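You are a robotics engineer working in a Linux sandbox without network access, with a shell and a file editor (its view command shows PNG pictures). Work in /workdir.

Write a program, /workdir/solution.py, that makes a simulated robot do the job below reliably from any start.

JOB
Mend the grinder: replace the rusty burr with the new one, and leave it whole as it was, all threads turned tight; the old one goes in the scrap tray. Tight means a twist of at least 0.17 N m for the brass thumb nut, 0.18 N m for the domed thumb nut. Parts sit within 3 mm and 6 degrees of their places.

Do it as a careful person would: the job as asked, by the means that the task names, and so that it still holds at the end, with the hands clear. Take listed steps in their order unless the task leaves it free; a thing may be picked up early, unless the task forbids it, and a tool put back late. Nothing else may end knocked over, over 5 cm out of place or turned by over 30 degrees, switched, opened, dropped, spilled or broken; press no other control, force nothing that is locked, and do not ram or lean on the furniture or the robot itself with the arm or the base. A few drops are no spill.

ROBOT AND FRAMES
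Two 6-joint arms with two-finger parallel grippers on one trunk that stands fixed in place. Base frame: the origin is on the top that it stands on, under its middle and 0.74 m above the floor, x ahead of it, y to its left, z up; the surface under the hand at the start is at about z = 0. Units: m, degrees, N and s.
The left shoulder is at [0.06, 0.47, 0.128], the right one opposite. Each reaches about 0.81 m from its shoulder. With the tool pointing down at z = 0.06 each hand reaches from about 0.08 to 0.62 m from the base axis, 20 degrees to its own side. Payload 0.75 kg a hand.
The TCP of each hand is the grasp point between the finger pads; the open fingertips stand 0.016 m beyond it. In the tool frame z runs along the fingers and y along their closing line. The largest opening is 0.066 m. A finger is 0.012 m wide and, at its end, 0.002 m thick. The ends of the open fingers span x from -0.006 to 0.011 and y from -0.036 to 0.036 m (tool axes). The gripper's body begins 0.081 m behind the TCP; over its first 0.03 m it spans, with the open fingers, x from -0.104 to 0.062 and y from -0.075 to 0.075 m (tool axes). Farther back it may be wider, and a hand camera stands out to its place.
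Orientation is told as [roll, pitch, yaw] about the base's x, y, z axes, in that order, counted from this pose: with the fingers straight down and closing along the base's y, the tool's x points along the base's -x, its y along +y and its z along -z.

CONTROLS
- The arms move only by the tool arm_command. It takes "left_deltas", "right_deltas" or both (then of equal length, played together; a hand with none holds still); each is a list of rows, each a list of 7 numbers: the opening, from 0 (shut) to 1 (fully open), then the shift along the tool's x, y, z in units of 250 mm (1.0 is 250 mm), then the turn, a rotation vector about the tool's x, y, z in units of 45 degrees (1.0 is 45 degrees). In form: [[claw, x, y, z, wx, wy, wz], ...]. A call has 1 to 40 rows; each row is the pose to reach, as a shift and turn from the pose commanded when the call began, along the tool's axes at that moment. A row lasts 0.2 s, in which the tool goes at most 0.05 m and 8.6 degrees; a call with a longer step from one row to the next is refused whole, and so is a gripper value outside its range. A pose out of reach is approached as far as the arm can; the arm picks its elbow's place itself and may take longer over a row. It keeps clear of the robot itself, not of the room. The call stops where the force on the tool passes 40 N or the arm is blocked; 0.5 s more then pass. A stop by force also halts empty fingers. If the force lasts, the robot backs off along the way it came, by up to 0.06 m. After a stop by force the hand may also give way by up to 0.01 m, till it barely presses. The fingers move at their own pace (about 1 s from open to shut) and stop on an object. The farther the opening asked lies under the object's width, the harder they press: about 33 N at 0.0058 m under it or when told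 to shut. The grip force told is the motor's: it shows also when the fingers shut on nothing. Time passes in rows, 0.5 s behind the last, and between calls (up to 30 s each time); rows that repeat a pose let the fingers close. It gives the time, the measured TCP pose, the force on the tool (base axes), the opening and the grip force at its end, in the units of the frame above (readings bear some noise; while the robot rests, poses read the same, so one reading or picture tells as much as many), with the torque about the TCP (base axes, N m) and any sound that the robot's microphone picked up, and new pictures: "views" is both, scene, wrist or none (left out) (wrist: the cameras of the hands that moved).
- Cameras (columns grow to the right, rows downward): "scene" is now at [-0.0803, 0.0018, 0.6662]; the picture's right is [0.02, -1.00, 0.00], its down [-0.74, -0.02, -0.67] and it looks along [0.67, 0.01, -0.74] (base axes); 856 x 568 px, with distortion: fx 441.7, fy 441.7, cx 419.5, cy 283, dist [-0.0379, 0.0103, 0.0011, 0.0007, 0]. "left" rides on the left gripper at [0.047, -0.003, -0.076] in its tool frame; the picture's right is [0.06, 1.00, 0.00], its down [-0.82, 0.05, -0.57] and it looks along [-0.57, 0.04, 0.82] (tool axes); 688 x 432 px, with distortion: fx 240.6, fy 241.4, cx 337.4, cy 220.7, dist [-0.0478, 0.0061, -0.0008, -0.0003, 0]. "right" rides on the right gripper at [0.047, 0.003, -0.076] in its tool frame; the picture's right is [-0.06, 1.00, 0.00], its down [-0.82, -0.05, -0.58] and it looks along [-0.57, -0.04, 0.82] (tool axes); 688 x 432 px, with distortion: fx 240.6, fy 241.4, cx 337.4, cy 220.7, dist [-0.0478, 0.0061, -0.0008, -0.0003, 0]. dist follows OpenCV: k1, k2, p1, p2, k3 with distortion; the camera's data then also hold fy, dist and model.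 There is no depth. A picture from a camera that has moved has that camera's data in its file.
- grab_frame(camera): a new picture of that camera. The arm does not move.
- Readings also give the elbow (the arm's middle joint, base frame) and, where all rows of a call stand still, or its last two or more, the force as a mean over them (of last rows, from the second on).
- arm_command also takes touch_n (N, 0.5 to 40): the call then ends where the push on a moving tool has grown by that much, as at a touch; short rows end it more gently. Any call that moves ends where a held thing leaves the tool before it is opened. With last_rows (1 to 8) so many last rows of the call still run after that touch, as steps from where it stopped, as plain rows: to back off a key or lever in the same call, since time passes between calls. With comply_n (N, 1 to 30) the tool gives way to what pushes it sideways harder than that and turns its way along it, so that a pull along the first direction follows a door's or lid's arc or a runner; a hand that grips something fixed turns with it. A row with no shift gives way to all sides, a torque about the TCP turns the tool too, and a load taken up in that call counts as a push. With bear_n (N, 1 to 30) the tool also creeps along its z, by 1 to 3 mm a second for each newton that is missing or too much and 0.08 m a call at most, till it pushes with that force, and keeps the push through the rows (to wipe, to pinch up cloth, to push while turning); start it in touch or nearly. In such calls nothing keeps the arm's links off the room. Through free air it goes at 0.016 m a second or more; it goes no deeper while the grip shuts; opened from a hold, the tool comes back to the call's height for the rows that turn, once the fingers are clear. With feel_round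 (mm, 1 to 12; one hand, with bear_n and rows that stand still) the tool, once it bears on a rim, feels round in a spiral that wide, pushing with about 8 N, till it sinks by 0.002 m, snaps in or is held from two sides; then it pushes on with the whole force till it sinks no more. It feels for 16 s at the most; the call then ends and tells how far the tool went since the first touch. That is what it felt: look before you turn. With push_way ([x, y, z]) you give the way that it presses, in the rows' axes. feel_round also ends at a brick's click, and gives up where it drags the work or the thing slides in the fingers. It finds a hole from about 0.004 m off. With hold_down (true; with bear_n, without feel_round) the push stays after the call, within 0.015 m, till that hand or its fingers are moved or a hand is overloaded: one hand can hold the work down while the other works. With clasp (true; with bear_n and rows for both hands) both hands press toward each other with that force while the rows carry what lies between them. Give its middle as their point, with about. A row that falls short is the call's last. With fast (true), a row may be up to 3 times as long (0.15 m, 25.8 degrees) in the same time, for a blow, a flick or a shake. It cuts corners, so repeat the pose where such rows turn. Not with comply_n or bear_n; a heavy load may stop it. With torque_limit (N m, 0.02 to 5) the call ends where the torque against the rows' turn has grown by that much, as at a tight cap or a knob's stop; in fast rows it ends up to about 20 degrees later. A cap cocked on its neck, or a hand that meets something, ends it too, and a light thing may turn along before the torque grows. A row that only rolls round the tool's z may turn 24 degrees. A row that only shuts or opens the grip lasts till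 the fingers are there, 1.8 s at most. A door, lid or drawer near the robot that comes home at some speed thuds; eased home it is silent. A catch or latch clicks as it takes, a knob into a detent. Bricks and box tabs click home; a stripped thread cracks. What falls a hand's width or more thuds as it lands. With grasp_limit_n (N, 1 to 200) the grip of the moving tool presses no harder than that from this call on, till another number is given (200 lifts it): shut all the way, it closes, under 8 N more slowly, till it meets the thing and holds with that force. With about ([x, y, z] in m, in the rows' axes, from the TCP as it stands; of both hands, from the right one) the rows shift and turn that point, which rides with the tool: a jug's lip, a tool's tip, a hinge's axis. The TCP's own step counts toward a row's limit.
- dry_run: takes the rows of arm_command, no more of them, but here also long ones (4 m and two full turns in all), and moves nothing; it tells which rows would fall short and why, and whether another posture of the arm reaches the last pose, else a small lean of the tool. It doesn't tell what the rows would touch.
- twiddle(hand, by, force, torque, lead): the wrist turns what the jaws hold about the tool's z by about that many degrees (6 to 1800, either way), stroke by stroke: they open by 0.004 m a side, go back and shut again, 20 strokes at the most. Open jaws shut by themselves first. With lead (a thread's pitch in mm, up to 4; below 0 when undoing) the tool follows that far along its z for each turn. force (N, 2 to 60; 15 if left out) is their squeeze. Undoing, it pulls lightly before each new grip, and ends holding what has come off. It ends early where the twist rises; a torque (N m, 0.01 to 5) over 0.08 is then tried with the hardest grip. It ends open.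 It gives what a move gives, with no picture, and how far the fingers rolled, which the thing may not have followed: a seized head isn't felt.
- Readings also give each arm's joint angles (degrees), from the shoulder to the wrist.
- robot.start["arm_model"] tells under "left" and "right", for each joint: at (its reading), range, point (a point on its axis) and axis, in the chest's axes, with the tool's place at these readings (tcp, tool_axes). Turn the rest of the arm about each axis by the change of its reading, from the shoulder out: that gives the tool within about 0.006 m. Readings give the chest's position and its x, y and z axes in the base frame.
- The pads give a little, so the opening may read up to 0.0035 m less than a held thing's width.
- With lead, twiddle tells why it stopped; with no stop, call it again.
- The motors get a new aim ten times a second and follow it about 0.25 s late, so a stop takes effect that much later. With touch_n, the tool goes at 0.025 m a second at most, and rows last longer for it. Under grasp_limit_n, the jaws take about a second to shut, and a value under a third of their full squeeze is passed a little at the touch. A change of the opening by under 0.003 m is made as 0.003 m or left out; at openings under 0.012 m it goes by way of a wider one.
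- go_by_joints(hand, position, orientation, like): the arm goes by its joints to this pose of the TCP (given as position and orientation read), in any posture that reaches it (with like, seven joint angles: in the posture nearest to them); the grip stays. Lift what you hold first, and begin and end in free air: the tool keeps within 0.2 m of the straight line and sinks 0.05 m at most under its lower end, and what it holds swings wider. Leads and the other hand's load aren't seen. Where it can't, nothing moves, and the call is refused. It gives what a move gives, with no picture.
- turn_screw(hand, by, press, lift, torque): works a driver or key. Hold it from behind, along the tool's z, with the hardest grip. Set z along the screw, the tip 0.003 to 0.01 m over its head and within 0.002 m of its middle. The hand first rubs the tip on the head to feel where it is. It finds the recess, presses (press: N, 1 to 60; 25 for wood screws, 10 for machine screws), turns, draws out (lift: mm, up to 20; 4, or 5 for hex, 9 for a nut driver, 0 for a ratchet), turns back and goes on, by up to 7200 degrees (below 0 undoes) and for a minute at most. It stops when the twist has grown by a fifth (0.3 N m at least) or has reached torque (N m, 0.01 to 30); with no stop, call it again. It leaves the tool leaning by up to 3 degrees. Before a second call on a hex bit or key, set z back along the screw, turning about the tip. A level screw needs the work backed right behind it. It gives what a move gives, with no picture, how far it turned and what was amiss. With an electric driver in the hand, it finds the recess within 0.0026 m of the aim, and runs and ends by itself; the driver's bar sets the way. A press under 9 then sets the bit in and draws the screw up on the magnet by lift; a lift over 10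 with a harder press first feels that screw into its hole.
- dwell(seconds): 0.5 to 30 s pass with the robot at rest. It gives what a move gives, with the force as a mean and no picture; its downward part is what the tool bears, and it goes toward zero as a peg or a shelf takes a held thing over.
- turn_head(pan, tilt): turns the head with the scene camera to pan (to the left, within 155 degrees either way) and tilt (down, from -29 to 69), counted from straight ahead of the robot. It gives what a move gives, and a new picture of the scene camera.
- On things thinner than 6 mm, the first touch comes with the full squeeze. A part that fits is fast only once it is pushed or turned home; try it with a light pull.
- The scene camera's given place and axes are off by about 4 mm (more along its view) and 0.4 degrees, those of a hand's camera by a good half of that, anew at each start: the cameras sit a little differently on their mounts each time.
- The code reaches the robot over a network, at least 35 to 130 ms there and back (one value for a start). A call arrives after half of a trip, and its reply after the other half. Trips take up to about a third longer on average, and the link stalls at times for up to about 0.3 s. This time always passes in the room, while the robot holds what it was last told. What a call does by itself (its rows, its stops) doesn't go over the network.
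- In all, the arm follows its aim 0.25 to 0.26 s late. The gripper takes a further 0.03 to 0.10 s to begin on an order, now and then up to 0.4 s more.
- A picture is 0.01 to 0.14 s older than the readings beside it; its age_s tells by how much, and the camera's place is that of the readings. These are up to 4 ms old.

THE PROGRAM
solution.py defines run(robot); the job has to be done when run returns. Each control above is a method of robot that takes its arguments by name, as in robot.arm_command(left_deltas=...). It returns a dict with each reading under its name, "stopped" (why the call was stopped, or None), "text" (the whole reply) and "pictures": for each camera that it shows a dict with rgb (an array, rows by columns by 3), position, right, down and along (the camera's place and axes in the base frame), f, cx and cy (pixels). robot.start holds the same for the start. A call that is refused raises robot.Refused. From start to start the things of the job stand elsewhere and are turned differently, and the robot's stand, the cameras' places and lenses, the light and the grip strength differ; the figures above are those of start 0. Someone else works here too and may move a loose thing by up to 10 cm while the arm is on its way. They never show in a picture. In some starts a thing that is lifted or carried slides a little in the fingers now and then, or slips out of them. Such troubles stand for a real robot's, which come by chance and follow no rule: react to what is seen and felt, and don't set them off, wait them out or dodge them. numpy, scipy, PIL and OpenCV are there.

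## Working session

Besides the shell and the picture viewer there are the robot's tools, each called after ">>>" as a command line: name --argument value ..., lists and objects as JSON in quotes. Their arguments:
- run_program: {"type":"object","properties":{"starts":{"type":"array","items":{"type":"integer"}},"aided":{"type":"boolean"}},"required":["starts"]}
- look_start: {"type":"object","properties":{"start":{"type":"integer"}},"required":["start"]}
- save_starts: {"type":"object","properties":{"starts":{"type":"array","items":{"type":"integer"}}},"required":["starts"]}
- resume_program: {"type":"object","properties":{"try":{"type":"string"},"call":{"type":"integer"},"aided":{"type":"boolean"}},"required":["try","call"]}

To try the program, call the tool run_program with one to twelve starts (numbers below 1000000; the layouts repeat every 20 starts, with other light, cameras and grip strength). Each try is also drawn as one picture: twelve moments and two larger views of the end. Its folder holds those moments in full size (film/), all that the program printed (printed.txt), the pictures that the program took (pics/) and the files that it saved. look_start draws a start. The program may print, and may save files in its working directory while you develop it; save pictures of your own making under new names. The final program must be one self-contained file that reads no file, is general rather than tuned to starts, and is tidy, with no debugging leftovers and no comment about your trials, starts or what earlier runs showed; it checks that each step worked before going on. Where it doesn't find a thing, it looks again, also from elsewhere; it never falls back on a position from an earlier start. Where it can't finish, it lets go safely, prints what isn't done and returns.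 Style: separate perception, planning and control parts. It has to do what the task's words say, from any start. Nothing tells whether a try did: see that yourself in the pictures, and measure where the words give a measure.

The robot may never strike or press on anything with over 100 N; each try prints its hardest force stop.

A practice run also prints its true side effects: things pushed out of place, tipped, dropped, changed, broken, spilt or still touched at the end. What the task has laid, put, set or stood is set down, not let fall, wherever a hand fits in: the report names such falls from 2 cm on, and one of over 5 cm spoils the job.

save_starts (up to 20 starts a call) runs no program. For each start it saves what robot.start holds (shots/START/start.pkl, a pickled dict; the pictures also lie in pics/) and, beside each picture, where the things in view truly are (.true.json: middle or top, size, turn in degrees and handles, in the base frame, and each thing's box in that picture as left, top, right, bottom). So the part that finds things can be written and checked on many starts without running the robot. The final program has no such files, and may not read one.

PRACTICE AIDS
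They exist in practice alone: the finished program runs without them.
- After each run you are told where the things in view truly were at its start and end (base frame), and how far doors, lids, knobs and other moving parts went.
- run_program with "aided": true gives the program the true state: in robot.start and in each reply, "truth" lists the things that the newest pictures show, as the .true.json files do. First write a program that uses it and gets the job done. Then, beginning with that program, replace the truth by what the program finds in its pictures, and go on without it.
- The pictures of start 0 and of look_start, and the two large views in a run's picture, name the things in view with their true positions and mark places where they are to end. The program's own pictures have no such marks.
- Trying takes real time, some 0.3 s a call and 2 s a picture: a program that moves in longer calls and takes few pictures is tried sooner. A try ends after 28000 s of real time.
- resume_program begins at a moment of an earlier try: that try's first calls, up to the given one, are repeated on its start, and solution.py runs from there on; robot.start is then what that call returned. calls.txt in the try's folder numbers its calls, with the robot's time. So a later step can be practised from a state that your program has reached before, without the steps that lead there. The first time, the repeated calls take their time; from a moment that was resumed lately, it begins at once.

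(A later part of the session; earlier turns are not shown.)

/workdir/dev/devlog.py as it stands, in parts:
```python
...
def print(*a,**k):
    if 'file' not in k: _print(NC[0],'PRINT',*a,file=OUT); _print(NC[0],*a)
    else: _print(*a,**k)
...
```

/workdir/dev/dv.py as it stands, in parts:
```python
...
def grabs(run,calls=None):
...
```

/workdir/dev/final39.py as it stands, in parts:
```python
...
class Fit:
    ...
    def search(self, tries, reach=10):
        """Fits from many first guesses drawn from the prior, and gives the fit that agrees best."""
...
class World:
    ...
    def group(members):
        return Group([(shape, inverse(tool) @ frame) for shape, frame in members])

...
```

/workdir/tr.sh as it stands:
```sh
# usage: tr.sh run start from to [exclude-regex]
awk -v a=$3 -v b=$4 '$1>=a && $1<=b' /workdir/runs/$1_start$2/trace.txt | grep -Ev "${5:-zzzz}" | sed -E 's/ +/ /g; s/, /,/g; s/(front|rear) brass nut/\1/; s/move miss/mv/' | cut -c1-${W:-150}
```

>>> run_program --starts '[101,104,106,109,111,112,113,116,117,118]' --aided true

```text
start 101: the program ran to its end; ended at 1876 s after 1064 calls; force stops 1, the hardest at 40 N; side effects: none; picture: runs/041_start101/film.png
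truly, at the start (base frame, m): grounds drawer middle [0.271, 0.01, 0.045], turned -90.0 degrees; burr middle [0.348, -0.119, 0.03], turned -44.0 degrees; iron hopper middle [0.295, 0.01, 0.124], turned -90.0 degrees; crank middle [0.295, -0.033, 0.169], turned -90.0 degrees; brass thumb nut middle [0.238, 0.067, 0.109], turned -90.0 degrees; brass thumb nut middle [0.352, -0.047, 0.109], turned -90.0 degrees; domed thumb nut middle [0.295, 0.01, 0.173], turned -90.0 degrees; rusty burr middle [0.295, 0.01, 0.115], turned -90.0 degrees; scrap top [0.28, -0.415, 0.004], turned -90.0 degrees; coffee grinder middle [0.295, 0.01, 0.092], turned -90.0 degrees; grinder parts board middle [0.355, 0.01, 0.006], turned -90.0 degrees; scrap tray middle [0.28, -0.415, 0.011], turned -90.0 degrees; grinder leaflet middle [0.672, -0.104, 0.133], turned -90.0 degrees
truly, at the end (base frame, m): grounds drawer middle [0.27, 0.01, 0.045], turned -90.0 degrees; burr middle [0.294, 0.011, 0.115], turned -47.0 degrees; iron hopper middle [0.293, 0.011, 0.124], turned -90.0 degrees; crank middle [0.294, -0.032, 0.169], turned -90.0 degrees; brass thumb nut middle [0.236, 0.067, 0.109], turned -88.0 degrees; brass thumb nut middle [0.351, -0.046, 0.109], turned 174.0 degrees; domed thumb nut middle [0.294, 0.011, 0.173], turned -5.0 degrees; rusty burr middle [0.278, -0.415, 0.022], turned -148.0 degrees; scrap top [0.28, -0.415, 0.004], turned -90.0 degrees; scrap tray middle [0.28, -0.415, 0.011], turned -90.0 degrees
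82 DROP domed nut [0.35, 0.05, 0.2]
84 Setback: the domed nut slipped out of the hand
100 Setback: the domed nut is not where it should be
460 DROP rear brass nut [0.37, -0.06, 0.14]
462 Setback: the rear brass nut slipped out of the hand
536 DROP hopper [0.29, 0.16, 0.2]
538 Setback: the hopper slipped out of the hand
1062 The grinder has its new burr and is whole again; the rusty burr is in the scrap tray.
1064 cpu 320

start 104: the program ran to its end; ended at 2343 s after 1197 calls; force stops 0; side effects: none; picture: runs/041_start104/film.png
truly, at the start (base frame, m): grounds drawer middle [0.271, 0.06, 0.045], turned -90.0 degrees; burr middle [0.352, 0.191, 0.03], turned -55.0 degrees; iron hopper middle [0.295, 0.06, 0.124], turned -90.0 degrees; crank middle [0.295, 0.017, 0.169], turned -90.0 degrees; brass thumb nut middle [0.238, 0.117, 0.109], turned -90.0 degrees; brass thumb nut middle [0.352, 0.003, 0.109], turned -90.0 degrees; domed thumb nut middle [0.295, 0.06, 0.173], turned -90.0 degrees; rusty burr middle [0.295, 0.06, 0.115], turned -90.0 degrees; scrap top [0.28, -0.365, 0.004], turned -90.0 degrees; coffee grinder middle [0.295, 0.06, 0.092], turned -90.0 degrees; grinder parts board middle [0.355, 0.06, 0.006], turned -90.0 degrees; scrap tray middle [0.28, -0.365, 0.011], turned -90.0 degrees; grinder leaflet middle [0.644, 0.061, 0.133], turned -92.0 degrees
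truly, at the end (base frame, m): grounds drawer middle [0.27, 0.058, 0.045], turned -92.0 degrees; burr middle [0.294, 0.056, 0.115], turned -46.0 degrees; iron hopper middle [0.294, 0.056, 0.124], turned -92.0 degrees; crank middle [0.292, 0.014, 0.169], turned -91.0 degrees; brass thumb nut middle [0.239, 0.116, 0.109], turned -66.0 degrees; brass thumb nut middle [0.349, -0.002, 0.109], turned 156.0 degrees; domed thumb nut middle [0.294, 0.057, 0.173], turned 55.0 degrees; rusty burr middle [0.281, -0.366, 0.022], turned -135.0 degrees; scrap top [0.28, -0.365, 0.004], turned -90.0 degrees; scrap tray middle [0.28, -0.365, 0.011], turned -90.0 degrees
326 DROP rear brass nut [0.4, -0.1, 0.13]
328 Setback: the rear brass nut slipped out of the hand
395 DROP hopper [0.33, 0.16, 0.24]
397 Setback: the hopper slipped out of the hand
473 Setback: the hopper is not where it should be
532 Setback: something is in the way of the hopper
769 DROP rear brass nut [0.36, -0.05, 0.17]
771 Setback: the rear brass nut slipped out of the hand
1095 Setback: the domed nut is not where it should be
1195 The grinder has its new burr and is whole again; the rusty burr is in the scrap tray.
1197 cpu 625

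start 106: the program ran to its end; ended at 1625 s after 989 calls; force stops 0; side effects: none; picture: runs/041_start106/film.png
truly, at the start (base frame, m): grounds drawer middle [0.272, -0.04, 0.045], turned -90.0 degrees; burr middle [0.3, 0.172, 0.03], turned -88.0 degrees; iron hopper middle [0.295, -0.04, 0.124], turned -90.0 degrees; crank middle [0.295, -0.083, 0.169], turned -90.0 degrees; brass thumb nut middle [0.238, 0.017, 0.109], turned -90.0 degrees; brass thumb nut middle [0.352, -0.097, 0.109], turned -90.0 degrees; domed thumb nut middle [0.295, -0.04, 0.173], turned -90.0 degrees; rusty burr middle [0.295, -0.04, 0.115], turned -90.0 degrees; scrap top [0.28, -0.465, 0.004], turned -90.0 degrees; coffee grinder middle [0.295, -0.04, 0.092], turned -90.0 degrees; grinder parts board middle [0.355, -0.04, 0.006], turned -90.0 degrees; scrap tray middle [0.28, -0.465, 0.011], turned -90.0 degrees
truly, at the end (base frame, m): grounds drawer middle [0.272, -0.04, 0.045], turned -90.0 degrees; burr middle [0.295, -0.039, 0.115], turned -120.0 degrees; iron hopper middle [0.295, -0.039, 0.124], turned -89.0 degrees; crank middle [0.295, -0.082, 0.169], turned -90.0 degrees; brass thumb nut middle [0.238, 0.018, 0.109], turned -33.0 degrees; brass thumb nut middle [0.352, -0.096, 0.109], turned -108.0 degrees; domed thumb nut middle [0.295, -0.039, 0.173], turned 44.0 degrees; rusty burr middle [0.287, -0.462, 0.022], turned 156.0 degrees; scrap top [0.28, -0.465, 0.004], turned -90.0 degrees; scrap tray middle [0.28, -0.465, 0.011], turned -90.0 degrees
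330 DROP hopper [0.31, -0.08, 0.24]
332 Setback: the hopper slipped out of the hand
393 DROP rusty burr [0.35, -0.16, 0.21]
395 Setback: the rusty burr slipped out of the hand
539 DROP hopper [0.31, -0.18, 0.25]
541 Setback: the hopper slipped out of the hand
987 The grinder has its new burr and is whole again; the rusty burr is in the scrap tray.
989 cpu 206

start 109: the program ran to its end; ended at 1544 s after 1003 calls; force stops 0; side effects: none; picture: runs/041_start109/film.png
truly, at the start (base frame, m): grounds drawer middle [0.271, 0.06, 0.045], turned -90.0 degrees; burr middle [0.317, 0.231, 0.03], turned -106.0 degrees; iron hopper middle [0.295, 0.06, 0.124], turned -90.0 degrees; crank middle [0.295, 0.017, 0.169], turned -90.0 degrees; brass thumb nut middle [0.238, 0.117, 0.109], turned -90.0 degrees; brass thumb nut middle [0.352, 0.003, 0.109], turned -90.0 degrees; domed thumb nut middle [0.295, 0.06, 0.173], turned -90.0 degrees; rusty burr middle [0.295, 0.06, 0.115], turned -90.0 degrees; scrap top [0.28, -0.365, 0.004], turned -90.0 degrees; coffee grinder middle [0.295, 0.06, 0.092], turned -90.0 degrees; grinder parts board middle [0.355, 0.06, 0.006], turned -90.0 degrees; scrap tray middle [0.28, -0.365, 0.011], turned -90.0 degrees
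truly, at the end (base frame, m): grounds drawer middle [0.274, 0.062, 0.045], turned -88.0 degrees; burr middle [0.297, 0.062, 0.115], turned -89.0 degrees; iron hopper middle [0.298, 0.062, 0.124], turned -88.0 degrees; crank middle [0.299, 0.02, 0.169], turned -88.0 degrees; brass thumb nut middle [0.239, 0.118, 0.109], turned -51.0 degrees; brass thumb nut middle [0.356, 0.008, 0.109], turned -123.0 degrees; domed thumb nut middle [0.298, 0.063, 0.173], turned 58.0 degrees; rusty burr middle [0.281, -0.363, 0.022], turned -120.0 degrees; scrap top [0.28, -0.365, 0.004], turned -90.0 degrees; scrap tray middle [0.28, -0.365, 0.011], turned -90.0 degrees
493 DROP hopper [0.43, 0.22, 0.17]
495 Setback: the hopper slipped out of the hand
663 DROP front brass nut [0.27, 0.18, 0.16]
665 Setback: the front brass nut slipped out of the hand
1001 The grinder has its new burr and is whole again; the rusty burr is in the scrap tray.
1003 cpu 189

start 111: the program ran to its end; ended at 1393 s after 887 calls; force stops 0; side effects: none; picture: runs/041_start111/film.png
truly, at the start (base frame, m): grounds drawer middle [0.271, 0.06, 0.045], turned -90.0 degrees; burr middle [0.32, 0.22, 0.03], turned -80.0 degrees; iron hopper middle [0.295, 0.06, 0.124], turned -90.0 degrees; crank middle [0.295, 0.017, 0.169], turned -90.0 degrees; brass thumb nut middle [0.238, 0.117, 0.109], turned -90.0 degrees; brass thumb nut middle [0.352, 0.003, 0.109], turned -90.0 degrees; domed thumb nut middle [0.295, 0.06, 0.173], turned -90.0 degrees; rusty burr middle [0.295, 0.06, 0.115], turned -90.0 degrees; scrap top [0.28, -0.365, 0.004], turned -90.0 degrees; coffee grinder middle [0.295, 0.06, 0.092], turned -90.0 degrees; grinder parts board middle [0.355, 0.06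, 0.006], turned -90.0 degrees; scrap tray middle [0.28, -0.365, 0.011], turned -90.0 degrees; grinder leaflet middle [0.649, 0.027, 0.133], turned -87.0 degrees
truly, at the end (base frame, m): grounds drawer middle [0.271, 0.059, 0.045], turned -91.0 degrees; burr middle [0.295, 0.058, 0.115], turned -90.0 degrees; iron hopper middle [0.294, 0.058, 0.124], turned -91.0 degrees; crank middle [0.294, 0.016, 0.169], turned -90.0 degrees; brass thumb nut middle [0.239, 0.116, 0.109], turned 119.0 degrees; brass thumb nut middle [0.351, 0.001, 0.109], turned 83.0 degrees; domed thumb nut middle [0.295, 0.059, 0.173], turned 55.0 degrees; rusty burr middle [0.297, -0.365, 0.022], turned -135.0 degrees; scrap top [0.28, -0.365, 0.004], turned -90.0 degrees; scrap tray middle [0.28, -0.365, 0.011], turned -90.0 degrees
192 DROP front brass nut [0.27, 0.19, 0.15]
194 Setback: the front brass nut slipped out of the hand
637 DROP front brass nut [0.28, 0.26, 0.09]
639 Setback: the front brass nut slipped out of the hand
885 The grinder has its new burr and is whole again; the rusty burr is in the scrap tray.
887 cpu 146

start 112: the program ran to its end; ended at 7107 s after 2376 calls; force stops 0; side effects: none; picture: runs/041_start112/film.png
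truly, at the start (base frame, m): grounds drawer middle [0.271, 0.06, 0.045], turned -90.0 degrees; burr middle [0.324, 0.201, 0.03], turned 150.0 degrees; iron hopper middle [0.295, 0.06, 0.124], turned -90.0 degrees; crank middle [0.295, 0.017, 0.169], turned -90.0 degrees; brass thumb nut middle [0.238, 0.117, 0.109], turned -90.0 degrees; brass thumb nut middle [0.352, 0.003, 0.109], turned -90.0 degrees; domed thumb nut middle [0.295, 0.06, 0.173], turned -90.0 degrees; rusty burr middle [0.295, 0.06, 0.115], turned -90.0 degrees; scrap top [0.28, -0.365, 0.004], turned -90.0 degrees; coffee grinder middle [0.295, 0.06, 0.092], turned -90.0 degrees; grinder parts board middle [0.355, 0.06, 0.006], turned -90.0 degrees; scrap tray middle [0.28, -0.365, 0.011], turned -90.0 degrees; grinder leaflet middle [0.642, 0.069, 0.133], turned -87.0 degrees
truly, at the end (base frame, m): grounds drawer middle [0.272, 0.061, 0.045], turned -89.0 degrees; burr middle [0.296, 0.061, 0.115], turned 149.0 degrees; iron hopper middle [0.296, 0.06, 0.124], turned -89.0 degrees; crank middle [0.451, 0.115, 0.03], turned -90.0 degrees; brass thumb nut middle [0.14, 0.381, 0.012], turned 91.0 degrees; brass thumb nut middle [0.353, 0.005, 0.109], turned 23.0 degrees; domed thumb nut middle [0.411, 0.22, 0.022], turned 10.0 degrees; rusty burr middle [0.271, -0.368, 0.022], turned -119.0 degrees; scrap top [0.28, -0.365, 0.004], turned -90.0 degrees; scrap tray middle [0.28, -0.365, 0.011], turned -90.0 degrees
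185 DROP front brass nut [0.23, 0.13, 0.16]
187 Setback: the front brass nut slipped out of the hand
452 DROP new burr [0.32, 0.19, 0.26]
454 Setback: the new burr slipped out of the hand
639 Setback: the front brass nut cannot be reached where it lies
658 Setback: the front brass nut cannot be reached where it lies
791 Setback: the front brass nut cannot be reached where it lies
809 Setback: the front brass nut cannot be reached where it lies
954 Setback: the front brass nut cannot be reached where it lies
1107 Setback: the front brass nut cannot be reached where it lies
1124 Setback: the front brass nut cannot be reached where it lies
1237 Setback: the front brass nut cannot be reached where it lies
1305 Setback: the front brass nut is not where it should be
1741 Setback: the front brass nut cannot be reached where it lies
1759 Setback: the front brass nut cannot be reached where it lies
1911 Setback: the front brass nut cannot be reached where it lies
1970 Setback: the front brass nut cannot be reached where it lies
2036 Setback: the front brass nut cannot be reached where it lies
2220 Setback: the front brass nut cannot be reached where it lies
2237 Setback: the front brass nut cannot be reached where it lies
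2373 Setback: the front brass nut cannot be reached where it lies
2373 Not finished: too much went wrong. Not in place: domed nut, crank, front brass nut.
2376 cpu 2723

start 113: the program ran to its end; ended at 2941 s after 1354 calls; force stops 0; side effects: none; picture: runs/041_start113/film.png
truly, at the start (base frame, m): grounds drawer middle [0.271, 0.01, 0.045], turned -90.0 degrees; burr middle [0.303, 0.198, 0.03], turned 136.0 degrees; iron hopper middle [0.295, 0.01, 0.124], turned -90.0 degrees; crank middle [0.295, -0.033, 0.169], turned -90.0 degrees; brass thumb nut middle [0.238, 0.067, 0.109], turned -90.0 degrees; brass thumb nut middle [0.352, -0.047, 0.109], turned -90.0 degrees; domed thumb nut middle [0.295, 0.01, 0.173], turned -90.0 degrees; rusty burr middle [0.295, 0.01, 0.115], turned -90.0 degrees; scrap top [0.28, -0.415, 0.004], turned -90.0 degrees; coffee grinder middle [0.295, 0.01, 0.092], turned -90.0 degrees; grinder parts board middle [0.355, 0.01, 0.006], turned -90.0 degrees; scrap tray middle [0.28, -0.415, 0.011], turned -90.0 degrees; grinder leaflet middle [0.652, 0.0, 0.133], turned -92.0 degrees
truly, at the end (base frame, m): grounds drawer middle [0.272, 0.011, 0.045], turned -90.0 degrees; burr middle [0.295, 0.012, 0.115], turned 136.0 degrees; iron hopper middle [0.294, 0.012, 0.124], turned -90.0 degrees; crank middle [0.295, -0.032, 0.169], turned -90.0 degrees; brass thumb nut middle [0.238, 0.068, 0.109], turned 41.0 degrees; brass thumb nut middle [0.352, -0.046, 0.109], turned -105.0 degrees; domed thumb nut middle [0.295, 0.011, 0.173], turned 14.0 degrees; rusty burr middle [0.284, -0.413, 0.022], turned -148.0 degrees; scrap top [0.28, -0.415, 0.004], turned -90.0 degrees; scrap tray middle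 [0.28, -0.415, 0.011], turned -90.0 degrees
180 DROP front brass nut [0.24, 0.14, 0.11]
182 Setback: the front brass nut slipped out of the hand
269 Setback: the left arm has no clear way to [0.268 0.154 0.193]
710 DROP front brass nut [0.18, 0.04, 0.11]
712 Setback: the front brass nut slipped out of the hand
722 Setback: the front brass nut cannot be reached where it lies
760 Setback: the front brass nut cannot be reached where it lies
805 Setback: the front brass nut cannot be reached where it lies
860 Setback: the front brass nut cannot be reached where it lies
1013 Setback: the front brass nut slipped out of the hand
1352 The grinder has its new burr and is whole again; the rusty burr is in the scrap tray.
1354 cpu 899

start 116: the program ran to its end; ended at 1642 s after 1087 calls; force stops 0; side effects: none; picture: runs/041_start116/film.png
truly, at the start (base frame, m): grounds drawer middle [0.272, 0.06, 0.045], turned -90.0 degrees; burr middle [0.43, 0.068, 0.03], turned -137.0 degrees; iron hopper middle [0.295, 0.06, 0.124], turned -90.0 degrees; crank middle [0.295, 0.017, 0.169], turned -90.0 degrees; brass thumb nut middle [0.238, 0.117, 0.109], turned -90.0 degrees; brass thumb nut middle [0.352, 0.003, 0.109], turned -90.0 degrees; domed thumb nut middle [0.295, 0.06, 0.173], turned -90.0 degrees; rusty burr middle [0.295, 0.06, 0.115], turned -90.0 degrees; scrap top [0.28, -0.365, 0.004], turned -90.0 degrees; coffee grinder middle [0.295, 0.06, 0.092], turned -90.0 degrees; grinder parts board middle [0.355, 0.06, 0.006], turned -90.0 degrees; scrap tray middle [0.28, -0.365, 0.011], turned -90.0 degrees; grinder leaflet middle [0.661, -0.009, 0.133], turned -95.0 degrees
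truly, at the end (base frame, m): grounds drawer middle [0.271, 0.059, 0.045], turned -91.0 degrees; burr middle [0.295, 0.058, 0.115], turned 179.0 degrees; iron hopper middle [0.295, 0.059, 0.124], turned -91.0 degrees; crank middle [0.294, 0.016, 0.169], turned -91.0 degrees; brass thumb nut middle [0.238, 0.117, 0.109], turned -57.0 degrees; brass thumb nut middle [0.351, 0.001, 0.109], turned 76.0 degrees; domed thumb nut middle [0.294, 0.059, 0.173], turned -35.0 degrees; rusty burr middle [0.289, -0.365, 0.022], turned -107.0 degrees; scrap top [0.28, -0.365, 0.004], turned -90.0 degrees; scrap tray middle [0.28, -0.365, 0.011], turned -90.0 degrees
110 DROP crank [0.34, 0.23, 0.17]
112 Setback: the crank slipped out of the hand
402 DROP rusty burr [0.29, 0.05, 0.23]
404 Setback: the rusty burr slipped out of the hand
554 Setback: the new burr does not go onto its seat
742 DROP rear brass nut [0.4, -0.08, 0.13]
744 Setback: the rear brass nut slipped out of the hand
1085 The grinder has its new burr and is whole again; the rusty burr is in the scrap tray.
1087 cpu 178

start 117: the program ran to its end; ended at 3273 s after 1651 calls; force stops 0; side effects: none; picture: runs/041_start117/film.png
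truly, at the start (base frame, m): grounds drawer middle [0.222, -0.04, 0.045], turned -90.0 degrees; burr middle [0.273, 0.1, 0.03], turned 38.0 degrees; iron hopper middle [0.245, -0.04, 0.124], turned -90.0 degrees; crank middle [0.245, -0.083, 0.169], turned -90.0 degrees; brass thumb nut middle [0.188, 0.017, 0.109], turned -90.0 degrees; brass thumb nut middle [0.302, -0.097, 0.109], turned -90.0 degrees; domed thumb nut middle [0.245, -0.04, 0.173], turned -90.0 degrees; rusty burr middle [0.245, -0.04, 0.115], turned -90.0 degrees; scrap top [0.23, -0.465, 0.004], turned -90.0 degrees; coffee grinder middle [0.245, -0.04, 0.092], turned -90.0 degrees; grinder parts board middle [0.305, -0.04, 0.006], turned -90.0 degrees; scrap tray middle [0.23, -0.465, 0.011], turned -90.0 degrees
truly, at the end (base frame, m): grounds drawer middle [0.221, -0.04, 0.045], turned -91.0 degrees; burr middle [0.244, -0.04, 0.115], turned 75.0 degrees; iron hopper middle [0.244, -0.04, 0.124], turned -91.0 degrees; crank middle [0.245, -0.083, 0.169], turned -89.0 degrees; brass thumb nut middle [0.188, 0.017, 0.109], turned -64.0 degrees; brass thumb nut middle [0.301, -0.098, 0.109], turned 27.0 degrees; domed thumb nut middle [0.245, -0.04, 0.173], turned 96.0 degrees; rusty burr middle [0.239, -0.469, 0.022], turned -180.0 degrees; scrap top [0.23, -0.465, 0.004], turned -90.0 degrees; scrap tray middle [0.23, -0.465, 0.011], turned -90.0 degrees
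402 DROP new burr [0.26, -0.03, 0.23]
404 Setback: the new burr slipped out of the hand
480 Setback: the new burr is not where it should be
543 Setback: the new burr is not where it should be
622 Setback: the new burr is not where it should be
890 DROP rear brass nut [0.34, -0.11, 0.15]
892 Setback: the rear brass nut slipped out of the hand
1306 Setback: the crank has missed its seat
1404 DROP domed nut [0.31, -0.1, 0.22]
1406 Setback: the domed nut slipped out of the hand
1425 Setback: the domed nut lies another way round than it seemed
1430 Setback: the domed nut lies another way round than it seemed
1650 The grinder has its new burr and is whole again; the rusty burr is in the scrap tray.
1651 cpu 704

start 118: the program ran to its end; ended at 1534 s after 976 calls; force stops 0; side effects: none; picture: runs/041_start118/film.png
truly, at the start (base frame, m): grounds drawer middle [0.272, 0.06, 0.045], turned -90.0 degrees; burr middle [0.241, 0.29, 0.03], turned 62.0 degrees; iron hopper middle [0.295, 0.06, 0.124], turned -90.0 degrees; crank middle [0.295, 0.017, 0.169], turned -90.0 degrees; brass thumb nut middle [0.238, 0.117, 0.109], turned -90.0 degrees; brass thumb nut middle [0.352, 0.003, 0.109], turned -90.0 degrees; domed thumb nut middle [0.295, 0.06, 0.173], turned -90.0 degrees; rusty burr middle [0.295, 0.06, 0.115], turned -90.0 degrees; scrap top [0.28, -0.365, 0.004], turned -90.0 degrees; coffee grinder middle [0.295, 0.06, 0.092], turned -90.0 degrees; grinder parts board middle [0.355, 0.06, 0.006], turned -90.0 degrees; scrap tray middle [0.28, -0.365, 0.011], turned -90.0 degrees; grinder leaflet middle [0.665, 0.042, 0.133], turned -87.0 degrees
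truly, at the end (base frame, m): grounds drawer middle [0.271, 0.059, 0.045], turned -91.0 degrees; burr middle [0.295, 0.059, 0.115], turned 60.0 degrees; iron hopper middle [0.294, 0.059, 0.124], turned -91.0 degrees; crank middle [0.293, 0.016, 0.169], turned -91.0 degrees; brass thumb nut middle [0.238, 0.117, 0.109], turned -66.0 degrees; brass thumb nut middle [0.351, 0.001, 0.109], turned -78.0 degrees; domed thumb nut middle [0.294, 0.059, 0.173], turned -54.0 degrees; rusty burr middle [0.282, -0.361, 0.022], turned -89.0 degrees; scrap top [0.28, -0.365, 0.004], turned -90.0 degrees; scrap tray middle [0.28, -0.365, 0.011], turned -90.0 degrees
316 DROP rear brass nut [0.41, -0.1, 0.14]
318 Setback: the rear brass nut slipped out of the hand
459 DROP rusty burr [0.34, -0.09, 0.2]
461 Setback: the rusty burr slipped out of the hand
475 Setback: the rusty burr is not where it should be
579 DROP hopper [0.38, 0.24, 0.13]
581 Setback: the hopper slipped out of the hand
974 The grinder has its new burr and is whole again; the rusty burr is in the scrap tray.
976 cpu 177
```

```bash
cd /workdir/dev; n=$(grep -n "force" ../runs/041_start101/trace.txt | grep ">>" | head -1 | cut -d: -f2 | awk '{print $1}'); W=150 sh ../tr.sh 041 101 $((n-5)) $((n+1)) "fix"; echo; W=140 sh ../tr.sh 041 116 478 555 "fix|feel|move" | head -40; echo; W=150 sh ../tr.sh 041 117 1284 1307 "feel|move"
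```

```text
553 sight hopper True 0.60/99#0 [294.8,151.0,19.3] [-5.0,0.0,1.0] TRUE d=[7,0,0] tilt 6 yaw -89.0
554 mv [0.3,-0.0,-0.3] p [295.1,151.0,73.0] F [1.0,-0.6,2.4] Tz -0.03 w 30.5/0
555 sight hopper True 0.57/79#0 [294.9,150.9,19.6] [-5.0,-0.0,1.0] TRUE d=[7,-1,0] tilt 6 yaw -89.0
558 >> stops so far: 1,the hardest at 40 N | stopped in row 1 (left hand): the force on the tool passed its limit at 40 N (the readings are from after
559 >> stops so far: 1,the hardest at 40 N
559 mv [-2.2,3.4,-10.2] p [292.2,152.6,82.9] F [1.2,-0.7,-8.8] Tz 0.01 w 20.3/33

484 lowered 65.3 p [290.6,57.6,199.3] F [-0.7,-0.5,9.9] Tz 0.02 w 20.8/33
485 load 0.77/48#0 H [3.8,-0.1,36.8] rel [-0.3,1.3,65.4] [0.2,0.0,-90.9] TRUE d=[-3,1,2] tilt 3 yaw 135.0
488 load 0.78/49#0 H [4.1,-0.2,36.5] rel [-0.9,3.4,73.7] [0.3,0.8,-91.0] TRUE d=[-4,1,2] tilt 3 yaw 135.0
493 load 0.76/47#2 H [3.8,-0.1,36.7] rel [0.9,0.3,68.4] [-0.2,-0.2,-90.7] TRUE d=[-4,1,2] tilt 3 yaw 135.0
497 load 0.74/46#2 H [3.8,-0.2,36.7] rel [-1.0,0.2,67.9] [0.1,0.5,-91.4] TRUE d=[-4,1,2] tilt 3 yaw 134.0
501 lowered 66.1 p [291.0,55.5,200.0] F [-1.3,0.5,8.5] Tz 0.02 w 20.8/33
502 load 0.77/48#7 H [5.1,-0.2,36.5] rel [0.3,-0.0,66.4] [1.7,1.0,-91.2] TRUE d=[-4,0,2] tilt 1 yaw 135.0
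510 wiggle False p [291.1,55.7,200.0] F [-5.2,9.8,-1.4] Tz -0.01 w 20.8/33
514 load 0.77/48#0 H [5.7,-0.2,36.1] rel [-0.0,-0.1,77.2] [2.3,1.3,-89.5] TRUE d=[-3,1,3] tilt 1 yaw 136.0
517 load 0.81/50#7 H [5.8,-0.2,36.3] rel [-0.1,-0.0,70.6] [0.1,0.2,-91.1] TRUE d=[-4,1,2] tilt 3 yaw 135.0
521 lowered 66.7 p [291.2,56.4,200.4] F [-1.4,2.6,9.6] Tz 0.0 w 20.8/34
522 load 0.81/51#2 H [6.2,-0.3,36.1] rel [0.3,0.1,66.7] [0.2,0.1,-91.3] TRUE d=[-4,1,2] tilt 2 yaw 135.0
525 load 0.79/49#1 H [5.4,-0.2,36.9] rel [-0.4,-0.5,75.0] [-0.2,-0.5,-91.6] TRUE d=[-3,1,1] tilt 2 yaw 134.0
530 lowered 66.5 p [291.5,56.6,200.7] F [1.9,-2.0,9.3] Tz -0.02 w 20.8/33
531 load 0.76/47#0 H [6.2,-0.2,36.2] rel [0.7,0.2,66.9] [0.3,-0.1,-91.2] TRUE d=[-3,1,2] tilt 2 yaw 135.0
536 wiggle True p [290.8,56.1,198.7] F [2.6,-5.0,6.2] Tz 0.04 w 20.8/33
537 lowered 65.0 p [291.2,56.4,198.7] F [0.9,-0.8,12.8] Tz -0.03 w 20.8/33
538 load 0.79/49#1 H [5.8,-0.4,37.8] rel [-0.2,-1.1,63.5] [0.7,1.0,-91.3] TRUE d=[-4,-1,1] tilt 1 yaw 135.0
541 load 0.78/49#0 H [5.9,-0.5,38.1] rel [-1.0,-1.1,69.9] [0.7,1.5,-91.7] TRUE d=[-4,-1,0] tilt 1 yaw 134.0
544 load 0.76/48#1 H [6.0,-0.6,38.0] rel [-0.7,0.3,67.8] [-0.1,0.4,-91.0] TRUE d=[-4,-1,0] tilt 1 yaw 135.0
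548 lowered 63.1 p [290.6,58.9,198.6] F [1.2,-0.2,11.2] Tz 0.0 w 20.8/33
549 load 0.79/50#2 H [5.9,-0.5,38.2] rel [0.3,-0.3,63.1] [-0.3,-0.9,-90.8] TRUE d=[-4,-1,1] tilt 1 yaw 135.0
554 wiggle True p [291.3,59.9,195.5] F [3.9,-6.6,0.7] Tz -0.02 w 20.8/33
554 PRINT Setback: the new burr does not go onto its seat
554 WITHDRAW

1285 lowered 17.3 p [243.1,-42.9,191.4] F [0.6,3.3,11.6] Tz 0.02 w 17.5/33
1286 fix [-0.1,-0.1,0.1] [0.0,-0.0,0.1] 0.79 122 w70
1286 load 0.65/43#0 H [-3.1,0.0,23.8] rel [-0.2,-2.0,16.5] [0.1,-0.2,-1.8] TRUE d=[-2,3,-8] tilt 4 yaw -91.0
1290 fix [0.1,-0.3,-0.1] [0.0,0.0,-0.0] 0.80 127 w72
1290 load 0.59/38#0 H [-2.9,0.3,23.7] rel [-0.7,-2.6,26.0] [0.1,0.0,-1.6] TRUE d=[-3,3,-7] tilt 3 yaw -91.0
1293 fix [-0.1,0.1,-0.1] [0.0,0.0,0.0] 0.81 130 w77
1293 load 0.60/39#2 H [-2.8,0.1,23.4] rel [0.1,0.6,22.1] [0.6,-0.1,-1.4] TRUE d=[-2,3,-6] tilt 3 yaw -90.0
1305 lowered -4.6 p [242.9,-38.8,170.0] F [1.5,4.8,12.0] Tz 0.02 w 17.5/33
1306 fix [-0.2,0.1,0.3] [0.1,0.0,0.0] 0.76 104 w56
1306 fix [-0.2,0.0,0.5] [0.1,0.0,0.1] 0.76 104 w56
1306 load 0.87/26#4 H [-3.4,-0.9,24.7] rel [0.3,2.3,-5.6] [2.2,-0.4,-1.2] TRUE d=[-1,3,-7] tilt 0 yaw -90.0
1306 PRINT Setback: the crank has missed its seat
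1306 WITHDRAW
```

```bash
cd /workdir/dev; W=130 sh ../tr.sh 041 117 892 1284 "feel|move|mv |fix|guesses|roll|travel|None" | awk 'NR<12 || NR%3==0' | head -40;  W=150 sh ../tr.sh 041 117 1255 1284 "feel|move|mv |guesses|roll"; grep survey ../runs/041_start117/trace.txt
```

```text
892 PRINT Setback: the rear slipped out of the hand
892 WITHDRAW
895 FIND rear ([341,-108,129],0,34) t 1936.4
904 recognise rear ([424,-27,30],177,72) TRUE d=[2,-3,2] tilt 180 yaw 23.0
904 BRING rear seat t 1962.8
904 TAKE rear right lean 25 t 1962.8
909 sight rear True 0.86/70#1 [425.0,-28.2,32.2] tl 179 TRUE d=[3,-4,4] tilt 180 yaw 23.0
913 sight rear True 0.84/67#1 [425.1,-28.8,31.5] tl 178 TRUE d=[3,-5,3] tilt 180 yaw 23.0
915 sight rear True 0.72/73#0 [425.9,-27.7,30.5] tl 179 TRUE d=[4,-4,3] tilt 180 yaw 23.0
921 load 0.72/56#1 H [-2.5,-0.4,5.9] rel [123.6,70.5,-49.0] [-0.3,-179.7,1.0] TRUE d=[3,-4,2] tilt 180 yaw 23.0
924 load 0.71/55#7 H [-2.5,-0.4,5.8] rel [118.3,-175.5,-22.7] [-33.3,138.1,-87.3] TRUE d=[-4,-3,2] tilt 117 yaw 39.0
936 lowered 1.2 p [415.3,-271.7,38.1] F [-2.4,0.1,9.9] Tz -0.14 w 24.8/33
947 BRING rear seat t 2031.8
953 sight rear True 0.78/80#0 [431.9,-292.7,30.0] tl 179 TRUE d=[-3,-5,2] tilt 180 yaw 73.0
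966 load 0.70/57#1 H [-2.0,0.0,7.8] rel [113.9,-121.6,-26.1] [113.0,28.9,107.6] TRUE d=[-2,-5,3] tilt 93 yaw -89.0
994 recognise rear ([418,-217,26],88,180) TRUE d=[1,-4,3] tilt 90 yaw -88.0
998 sight rear True 0.85/88#3 [415.6,-215.7,27.1] tl 90 TRUE d=[-1,-3,3] tilt 90 yaw -88.0
1009 load 0.71/42#7 H [-10.4,0.0,10.6] rel [115.3,-117.9,-55.0] [-123.3,-1.1,-130.4] TRUE d=[-2,-3,1] tilt 90 yaw -88.0
1030 FIND rear ([323,-184,12],0,-60) t 2182.4
1037 TAKE rear right lean 15 t 2199.5
1046 sight rear True 0.84/67#0 [322.0,-183.4,20.0] tl 47 TRUE d=[1,-1,2] tilt 47 yaw 32.0
1068 lowered 0.8 p [315.6,-221.4,33.8] F [-3.7,-2.8,8.2] Tz -0.1 w 23.2/33
1079 BRING rear seat t 2278.0
1084 sight rear True 0.87/69#0 [317.1,-219.0,13.9] tl 0 TRUE d=[-1,-1,2] tilt 0 yaw -89.0
1095 load 0.80/37#1 H [-3.2,0.2,18.9] rel [-1.2,0.5,21.3] [0.0,0.2,141.9] TRUE d=[-1,0,1] tilt 0 yaw 42.0
1104 load 0.83/40#7 H [-3.2,0.2,19.0] rel [0.3,0.1,7.0] [-0.1,0.2,141.9] TRUE d=[0,0,1] tilt 0 yaw 42.0
1117 sight rear True 0.81/65#0 [0.2,0.1,5.4] tl 0 TRUE d=[0,0,0] tilt 0 yaw -109.0
1130 sight rear True 0.82/66#0 [0.2,0.0,3.4] tl 0 TRUE d=[0,0,0] tilt 0 yaw -35.0
1140 sight rear True 0.86/69#0 [0.1,-0.0,1.7] tl 0 TRUE d=[-1,-1,1] tilt 0 yaw 30.0
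1159 sight rear True 0.86/69#0 [-0.4,0.1,0.1] tl 0 TRUE d=[-1,-1,0] tilt 0 yaw 27.0
1163 sight front True 0.79/63#0 [180.6,121.1,12.4] tl 0 TRUE d=[0,2,0] tilt 0 yaw 42.0
1173 load 0.85/41#0 H [0.1,-0.0,18.7] rel [-10.2,103.0,-66.9] [-0.2,0.1,164.2] TRUE d=[0,2,0] tilt 0 yaw 43.0
1184 lowered 6.4 p [188.7,18.3,126.2] F [0.3,-3.8,7.6] Tz -0.03 w 23.2/33
1192 sight front True 0.75/58#0 [0.2,-0.1,5.0] tl 0 TRUE d=[0,1,0] tilt 0 yaw 6.0
1202 sight front True 0.84/64#0 [0.2,-0.1,3.0] tl 0 TRUE d=[0,1,0] tilt 0 yaw 53.0
1214 sight front True 0.71/57#0 [0.2,-0.0,1.1] tl 0 TRUE d=[0,1,0] tilt 0 yaw 103.0
1238 >> stopped in row 10 (left hand): the torque grew by the amount asked; the commanded pose is now the measured one
1247 TAKE crank right lean 0 t 2629.3
1256 sight crank True 0.91/79#0 [363.2,-278.7,14.1] [1.0,-0.0,-1.0] TRUE d=[-4,-2,2] tilt 0 yaw -90.0
1267 load 0.48/32#7 H [-8.0,-0.9,22.8] rel [1.8,2.8,34.1] [2.6,-0.2,-1.6] TRUE d=[-1,8,-7] tilt 2 yaw -91.0
1256 sight crank True 0.91/79#0 [363.2,-278.7,14.1] [1.0,-0.0,-1.0] TRUE d=[-4,-2,2] tilt 0 yaw -90.0
1262 load 0.76/48#0 H [-0.2,0.0,20.0] rel [125.0,-236.4,-114.3] [0.6,0.2,-0.6] TRUE d=[-4,-2,1] tilt 0 yaw -90.0
1264 travel right miss [-0.3,1.0,-1.6] q [69.0,23.0,63.0,-4.0,92.0,-27.0] p [243.0,-39.1,205.4] F [-2.6,-5.7,-2.7] Tz 0.0 w 17.5/33
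1265 fix [-0.3,0.1,1.0] [0.1,0.0,0.1] 0.83 125 w76
1265 fix [-0.2,-0.1,1.1] [0.2,0.0,0.1] 0.83 125 w76
1265 load 0.56/35#1 H [-5.3,0.2,24.2] rel [-0.7,6.0,31.1] [1.6,-0.3,-1.3] TRUE d=[-2,5,-6] tilt 1 yaw -90.0
1267 fix [0.3,-0.2,-0.1] [0.0,-0.1,-0.1] 0.83 133 w79
1267 load 0.48/32#7 H [-8.0,-0.9,22.8] rel [1.8,2.8,34.1] [2.6,-0.2,-1.6] TRUE d=[-1,8,-7] tilt 2 yaw -91.0
1272 fix [-0.1,0.1,-0.0] [0.0,0.0,-0.0] 0.78 117 w66
1272 load 0.57/37#8 H [-4.5,-0.9,26.2] rel [0.7,-3.1,29.7] [-2.3,-0.1,-1.5] TRUE d=[-1,5,-9] tilt 4 yaw -91.0
1276 fix [-0.1,-0.1,-0.1] [0.0,0.0,0.0] 0.84 139 w84
1276 load 0.52/36#2 H [-5.2,-0.7,22.8] rel [-0.5,0.8,38.9] [2.7,-0.0,-1.2] TRUE d=[-1,5,-6] tilt 2 yaw -91.0
12    survey [-7.5, 2.2, 0.0] ([244, -40, 12], 0, 2) [[-0.2, 0.0, -0.1, 1.4, 0.8, -0.5], [-2.2, -0.2, -0.2, 3.0, 2.5, 1.6]]
1339    survey [-7.6, 4.9, 0.0] ([244, -38, 12], 0, -2) [[-1.2, -0.5, 0.6, 2.6, 0.7, -4.8], [-1.9, 0.1, -0.8, 3.2, 2.7, 5.2]]
```

```bash
cd /workdir/dev; export OMP_NUM_THREADS=1 OPENBLAS_NUM_THREADS=1; grep -n "sight_load" -B1 -A8 devlog.py | head -40; cat > t67.py <<'E'
from dv import *
V=grabs((41,117),[1262,1265]); print({k:type(x) for k,x in V[1].d.items()}); print([ [type(y) for y in x] for x in V[1].d['fits']])
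E
python t67.py; grep -h "load" ../runs/04[01]*/trace.txt | head -0; python - <<'E'
import glob,re,numpy as np
for f in sorted(glob.glob('/workdir/runs/04[01]*/trace.txt')):
    ctx=None; out={}
    for l in open(f):
        m=re.search(r'BRING (\w+).* (seat|aside|tray) t',l)
        if m: ctx=(m.group(1),l.split()[0]) if m.group(2)=='seat' else None
        m=re.search(r'load (\S+)/(\d+)#(\d+) H (\[[^\]]*\])',l)
        if m and ctx: out.setdefault(ctx,[]).append((float(m.group(1)),eval(m.group(4))))
    print(f.split('/')[3],' '.join('%s:%.1f/%.2f'%(k[0][:3],np.abs(np.array([h for s,h in v])-v[0][1]).max(),min(s for s,h in v)) for k,v in out.items() if len(v)>2))
E
```

```text
49-hook(Worker,'sight',post=lambda r,w,a,t,*x,**k:say('    sight',t.name,r,_shares(),mm((inverse(w.world.seat(t))@t.frame)[:3,3] if t.seated else t.frame[:3,3]),turn_of(t.frame).round(0).tolist() if t.kind.yaws else 'tl %.0f'%tilt_of(t.frame),tru(t,t.frame)))
50:hook(Worker,'sight_load',post=lambda r,w,a,*x,**k:say('    load',_shares(),'H',mm(w.held[:3,3]),'rel',mm((inverse(w.world.seat(w.load))@a.pose@w.held)[:3,3]),turn_of(a.pose@w.held).round(1).tolist(),tru(w.load,a.pose@w.held)))
51-hook(Worker,'move',post=lambda r,w,a,T,*x,**k:say('      move miss',mm(difference(a.pose,T)[:3]),st(a)))
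52-hook(Worker,'feel',post=lambda r,w,a,T,*x,**k:say('      feel miss',mm(difference(a.pose,T)[:3]),st(a)))
53-hook(Worker,'travel',post=lambda r,w,a,T,*x,**k:say('   travel',a.side,'miss',mm(difference(a.pose,T)[:3]),'q',a.joints.round().tolist(),st(a)))
54-hook(Arm,'roll',post=lambda r,a,keys,*x,**k:say('      roll',len(keys),max(keys,key=lambda k:abs(k[1]))[1],st(a),'yaw %.0f'%a.yaw))
55-hook(Worker,'comes_off',post=lambda r,w,a,*x:say('    pull',r,st(a)))
56-hook(Worker,'lower',post=lambda r,w,a,F,*x,**k:say('   lowered %.1f'%(w.height_over(a,F)*1e3),st(a)))
57-hook(Worker,'wiggle',post=lambda r,w,a,*x,**k:say('   wiggle',r,st(a)))
58-hook(None,'part_guesses',post=lambda r,v,w,t,*a,**k:(_shares(),say('   guesses',t.name,[('%.2f %.2f/%d'%(m,f.share,f.count),fr(f.frame)) for m,f in r[:3]],tru(t,r[0][1].frame) if r else '')))
{'truth': <class 'list'>, 'tool': <class 'numpy.ndarray'>, 'mount': <class 'numpy.ndarray'>, 'width': <class 'float'>, 'cam': <class 'dict'>, 'fits': <class 'list'>}
[[<class 'numpy.ndarray'>, <class 'numpy.ndarray'>, <class 'numpy.ndarray'>, <class 'numpy.float64'>, <class 'int'>], [<class 'numpy.ndarray'>, <class 'numpy.ndarray'>, <class 'numpy.ndarray'>, <class 'numpy.float64'>, <class 'int'>], [<class 'numpy.ndarray'>, <class 'numpy.ndarray'>, <class 'numpy.ndarray'>, <class 'numpy.float64'>, <class 'int'>], [<class 'numpy.ndarray'>, <class 'numpy.ndarray'>, <class 'numpy.ndarray'>, <class 'numpy.float64'>, <class 'int'>], [<class 'numpy.ndarray'>, <class 'numpy.ndarray'>, <class 'numpy.ndarray'>, <class 'numpy.float64'>, <class 'int'>], [<class 'numpy.ndarray'>, <class 'numpy.ndarray'>, <class 'numpy.ndarray'>, <class 'numpy.float64'>, <class 'int'>], [<class 'numpy.ndarray'>, <class 'numpy.ndarray'>, <class 'numpy.ndarray'>, <class 'numpy.float64'>,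 <class 'int'>], [<class 'numpy.ndarray'>, <class 'numpy.ndarray'>, <class 'numpy.ndarray'>, <class 'numpy.float64'>, <class 'int'>], [<class 'numpy.ndarray'>, <class 'numpy.ndarray'>, <class 'numpy.ndarray'>, <class 'numpy.float64'>, <class 'int'>]]
040_start72 new:1.3/0.58 hop:0.9/0.53 rea:0.8/0.74 fro:0.6/0.82 cra:0.3/0.62 dom:2.2/0.76
040_start80 new:0.6/0.65 hop:0.6/0.56 rea:0.4/0.74 fro:1.7/0.80 cra:2.1/0.66 dom:0.8/0.70
040_start81 new:2.2/0.77 hop:2.6/0.47 rea:0.4/0.76 fro:0.2/0.83 cra:0.3/0.66 dom:0.8/0.88
040_start88 new:1.4/0.53 hop:1.4/0.56 rea:0.4/0.70 fro:0.4/0.80 cra:0.4/0.67 dom:1.1/0.84
040_start89 new:1.3/0.57 hop:1.4/0.56 rea:1.1/0.84 fro:0.4/0.82 cra:0.7/0.69 dom:0.1/0.91
040_start90 new:2.2/0.64 hop:0.8/0.56 rea:0.3/0.76 fro:0.4/0.85 cra:0.1/0.71 dom:0.2/0.94
040_start91 new:1.6/0.62 hop:0.7/0.54 rea:0.1/0.74 fro:0.5/0.81 cra:0.3/0.72 dom:0.5/0.84
040_start94 new:2.4/0.67 hop:6.9/0.56 rea:1.0/0.82 fro:0.5/0.81 cra:2.5/0.67 dom:0.5/0.83
040_start95 new:6.4/0.56 hop:0.7/0.54 rea:0.2/0.80 fro:0.3/0.84 cra:0.3/0.71 dom:0.1/0.90
040_start96 new:1.1/0.57 hop:1.2/0.56 rea:0.2/0.71 fro:0.5/0.84 cra:0.3/0.69 dom:0.2/0.92
040_start98 new:1.9/0.63 hop:0.8/0.53 rea:0.2/0.81 fro:0.2/0.81 cra:0.2/0.67 dom:0.4/0.71
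040_start99 new:2.0/0.71 hop:0.9/0.54 rea:0.9/0.78 fro:0.3/0.83 cra:0.9/0.63 dom:0.9/0.81
041_start101 new:2.5/0.68 hop:3.5/0.51 rea:0.4/0.71 fro:0.4/0.85 cra:2.5/0.70 dom:1.0/0.87
041_start104 new:1.9/0.59 hop:0.9/0.52 rea:0.4/0.87 fro:0.5/0.83 cra:0.3/0.69 dom:0.7/0.80
041_start106 new:7.4/0.62 hop:1.3/0.57 rea:0.4/0.83 fro:0.5/0.84 cra:1.5/0.61 dom:0.2/0.88
041_start109 new:7.9/0.60 hop:0.3/0.60 rea:0.1/0.71 fro:0.5/0.83 cra:0.3/0.68 dom:0.4/0.80
041_start111 new:0.2/0.67 hop:1.0/0.56 rea:0.2/0.68 fro:1.0/0.84 cra:0.5/0.69 dom:0.7/0.81
041_start112 new:1.8/0.63 hop:4.8/0.58 rea:0.3/0.77 hop:0.3/0.56 rea:0.6/0.80
041_start113 new:3.8/0.74 hop:0.9/0.60 rea:0.3/0.70 fro:0.5/0.83 cra:0.4/0.70 dom:0.3/0.79
041_start116 new:4.7/0.64 new:3.8/0.71 hop:0.5/0.57 rea:0.7/0.69 fro:0.5/0.84 cra:0.3/0.67 dom:0.4/0.82
041_start117 new:0.7/0.60 hop:1.1/0.55 rea:0.4/0.80 fro:0.6/0.81 cra:7.8/0.48 cra:0.3/0.57 dom:0.1/0.74
041_start118 new:1.8/0.58 hop:0.4/0.57 rea:0.2/0.75 fro:0.2/0.83 cra:1.0/0.67 dom:0.7/0.88
```

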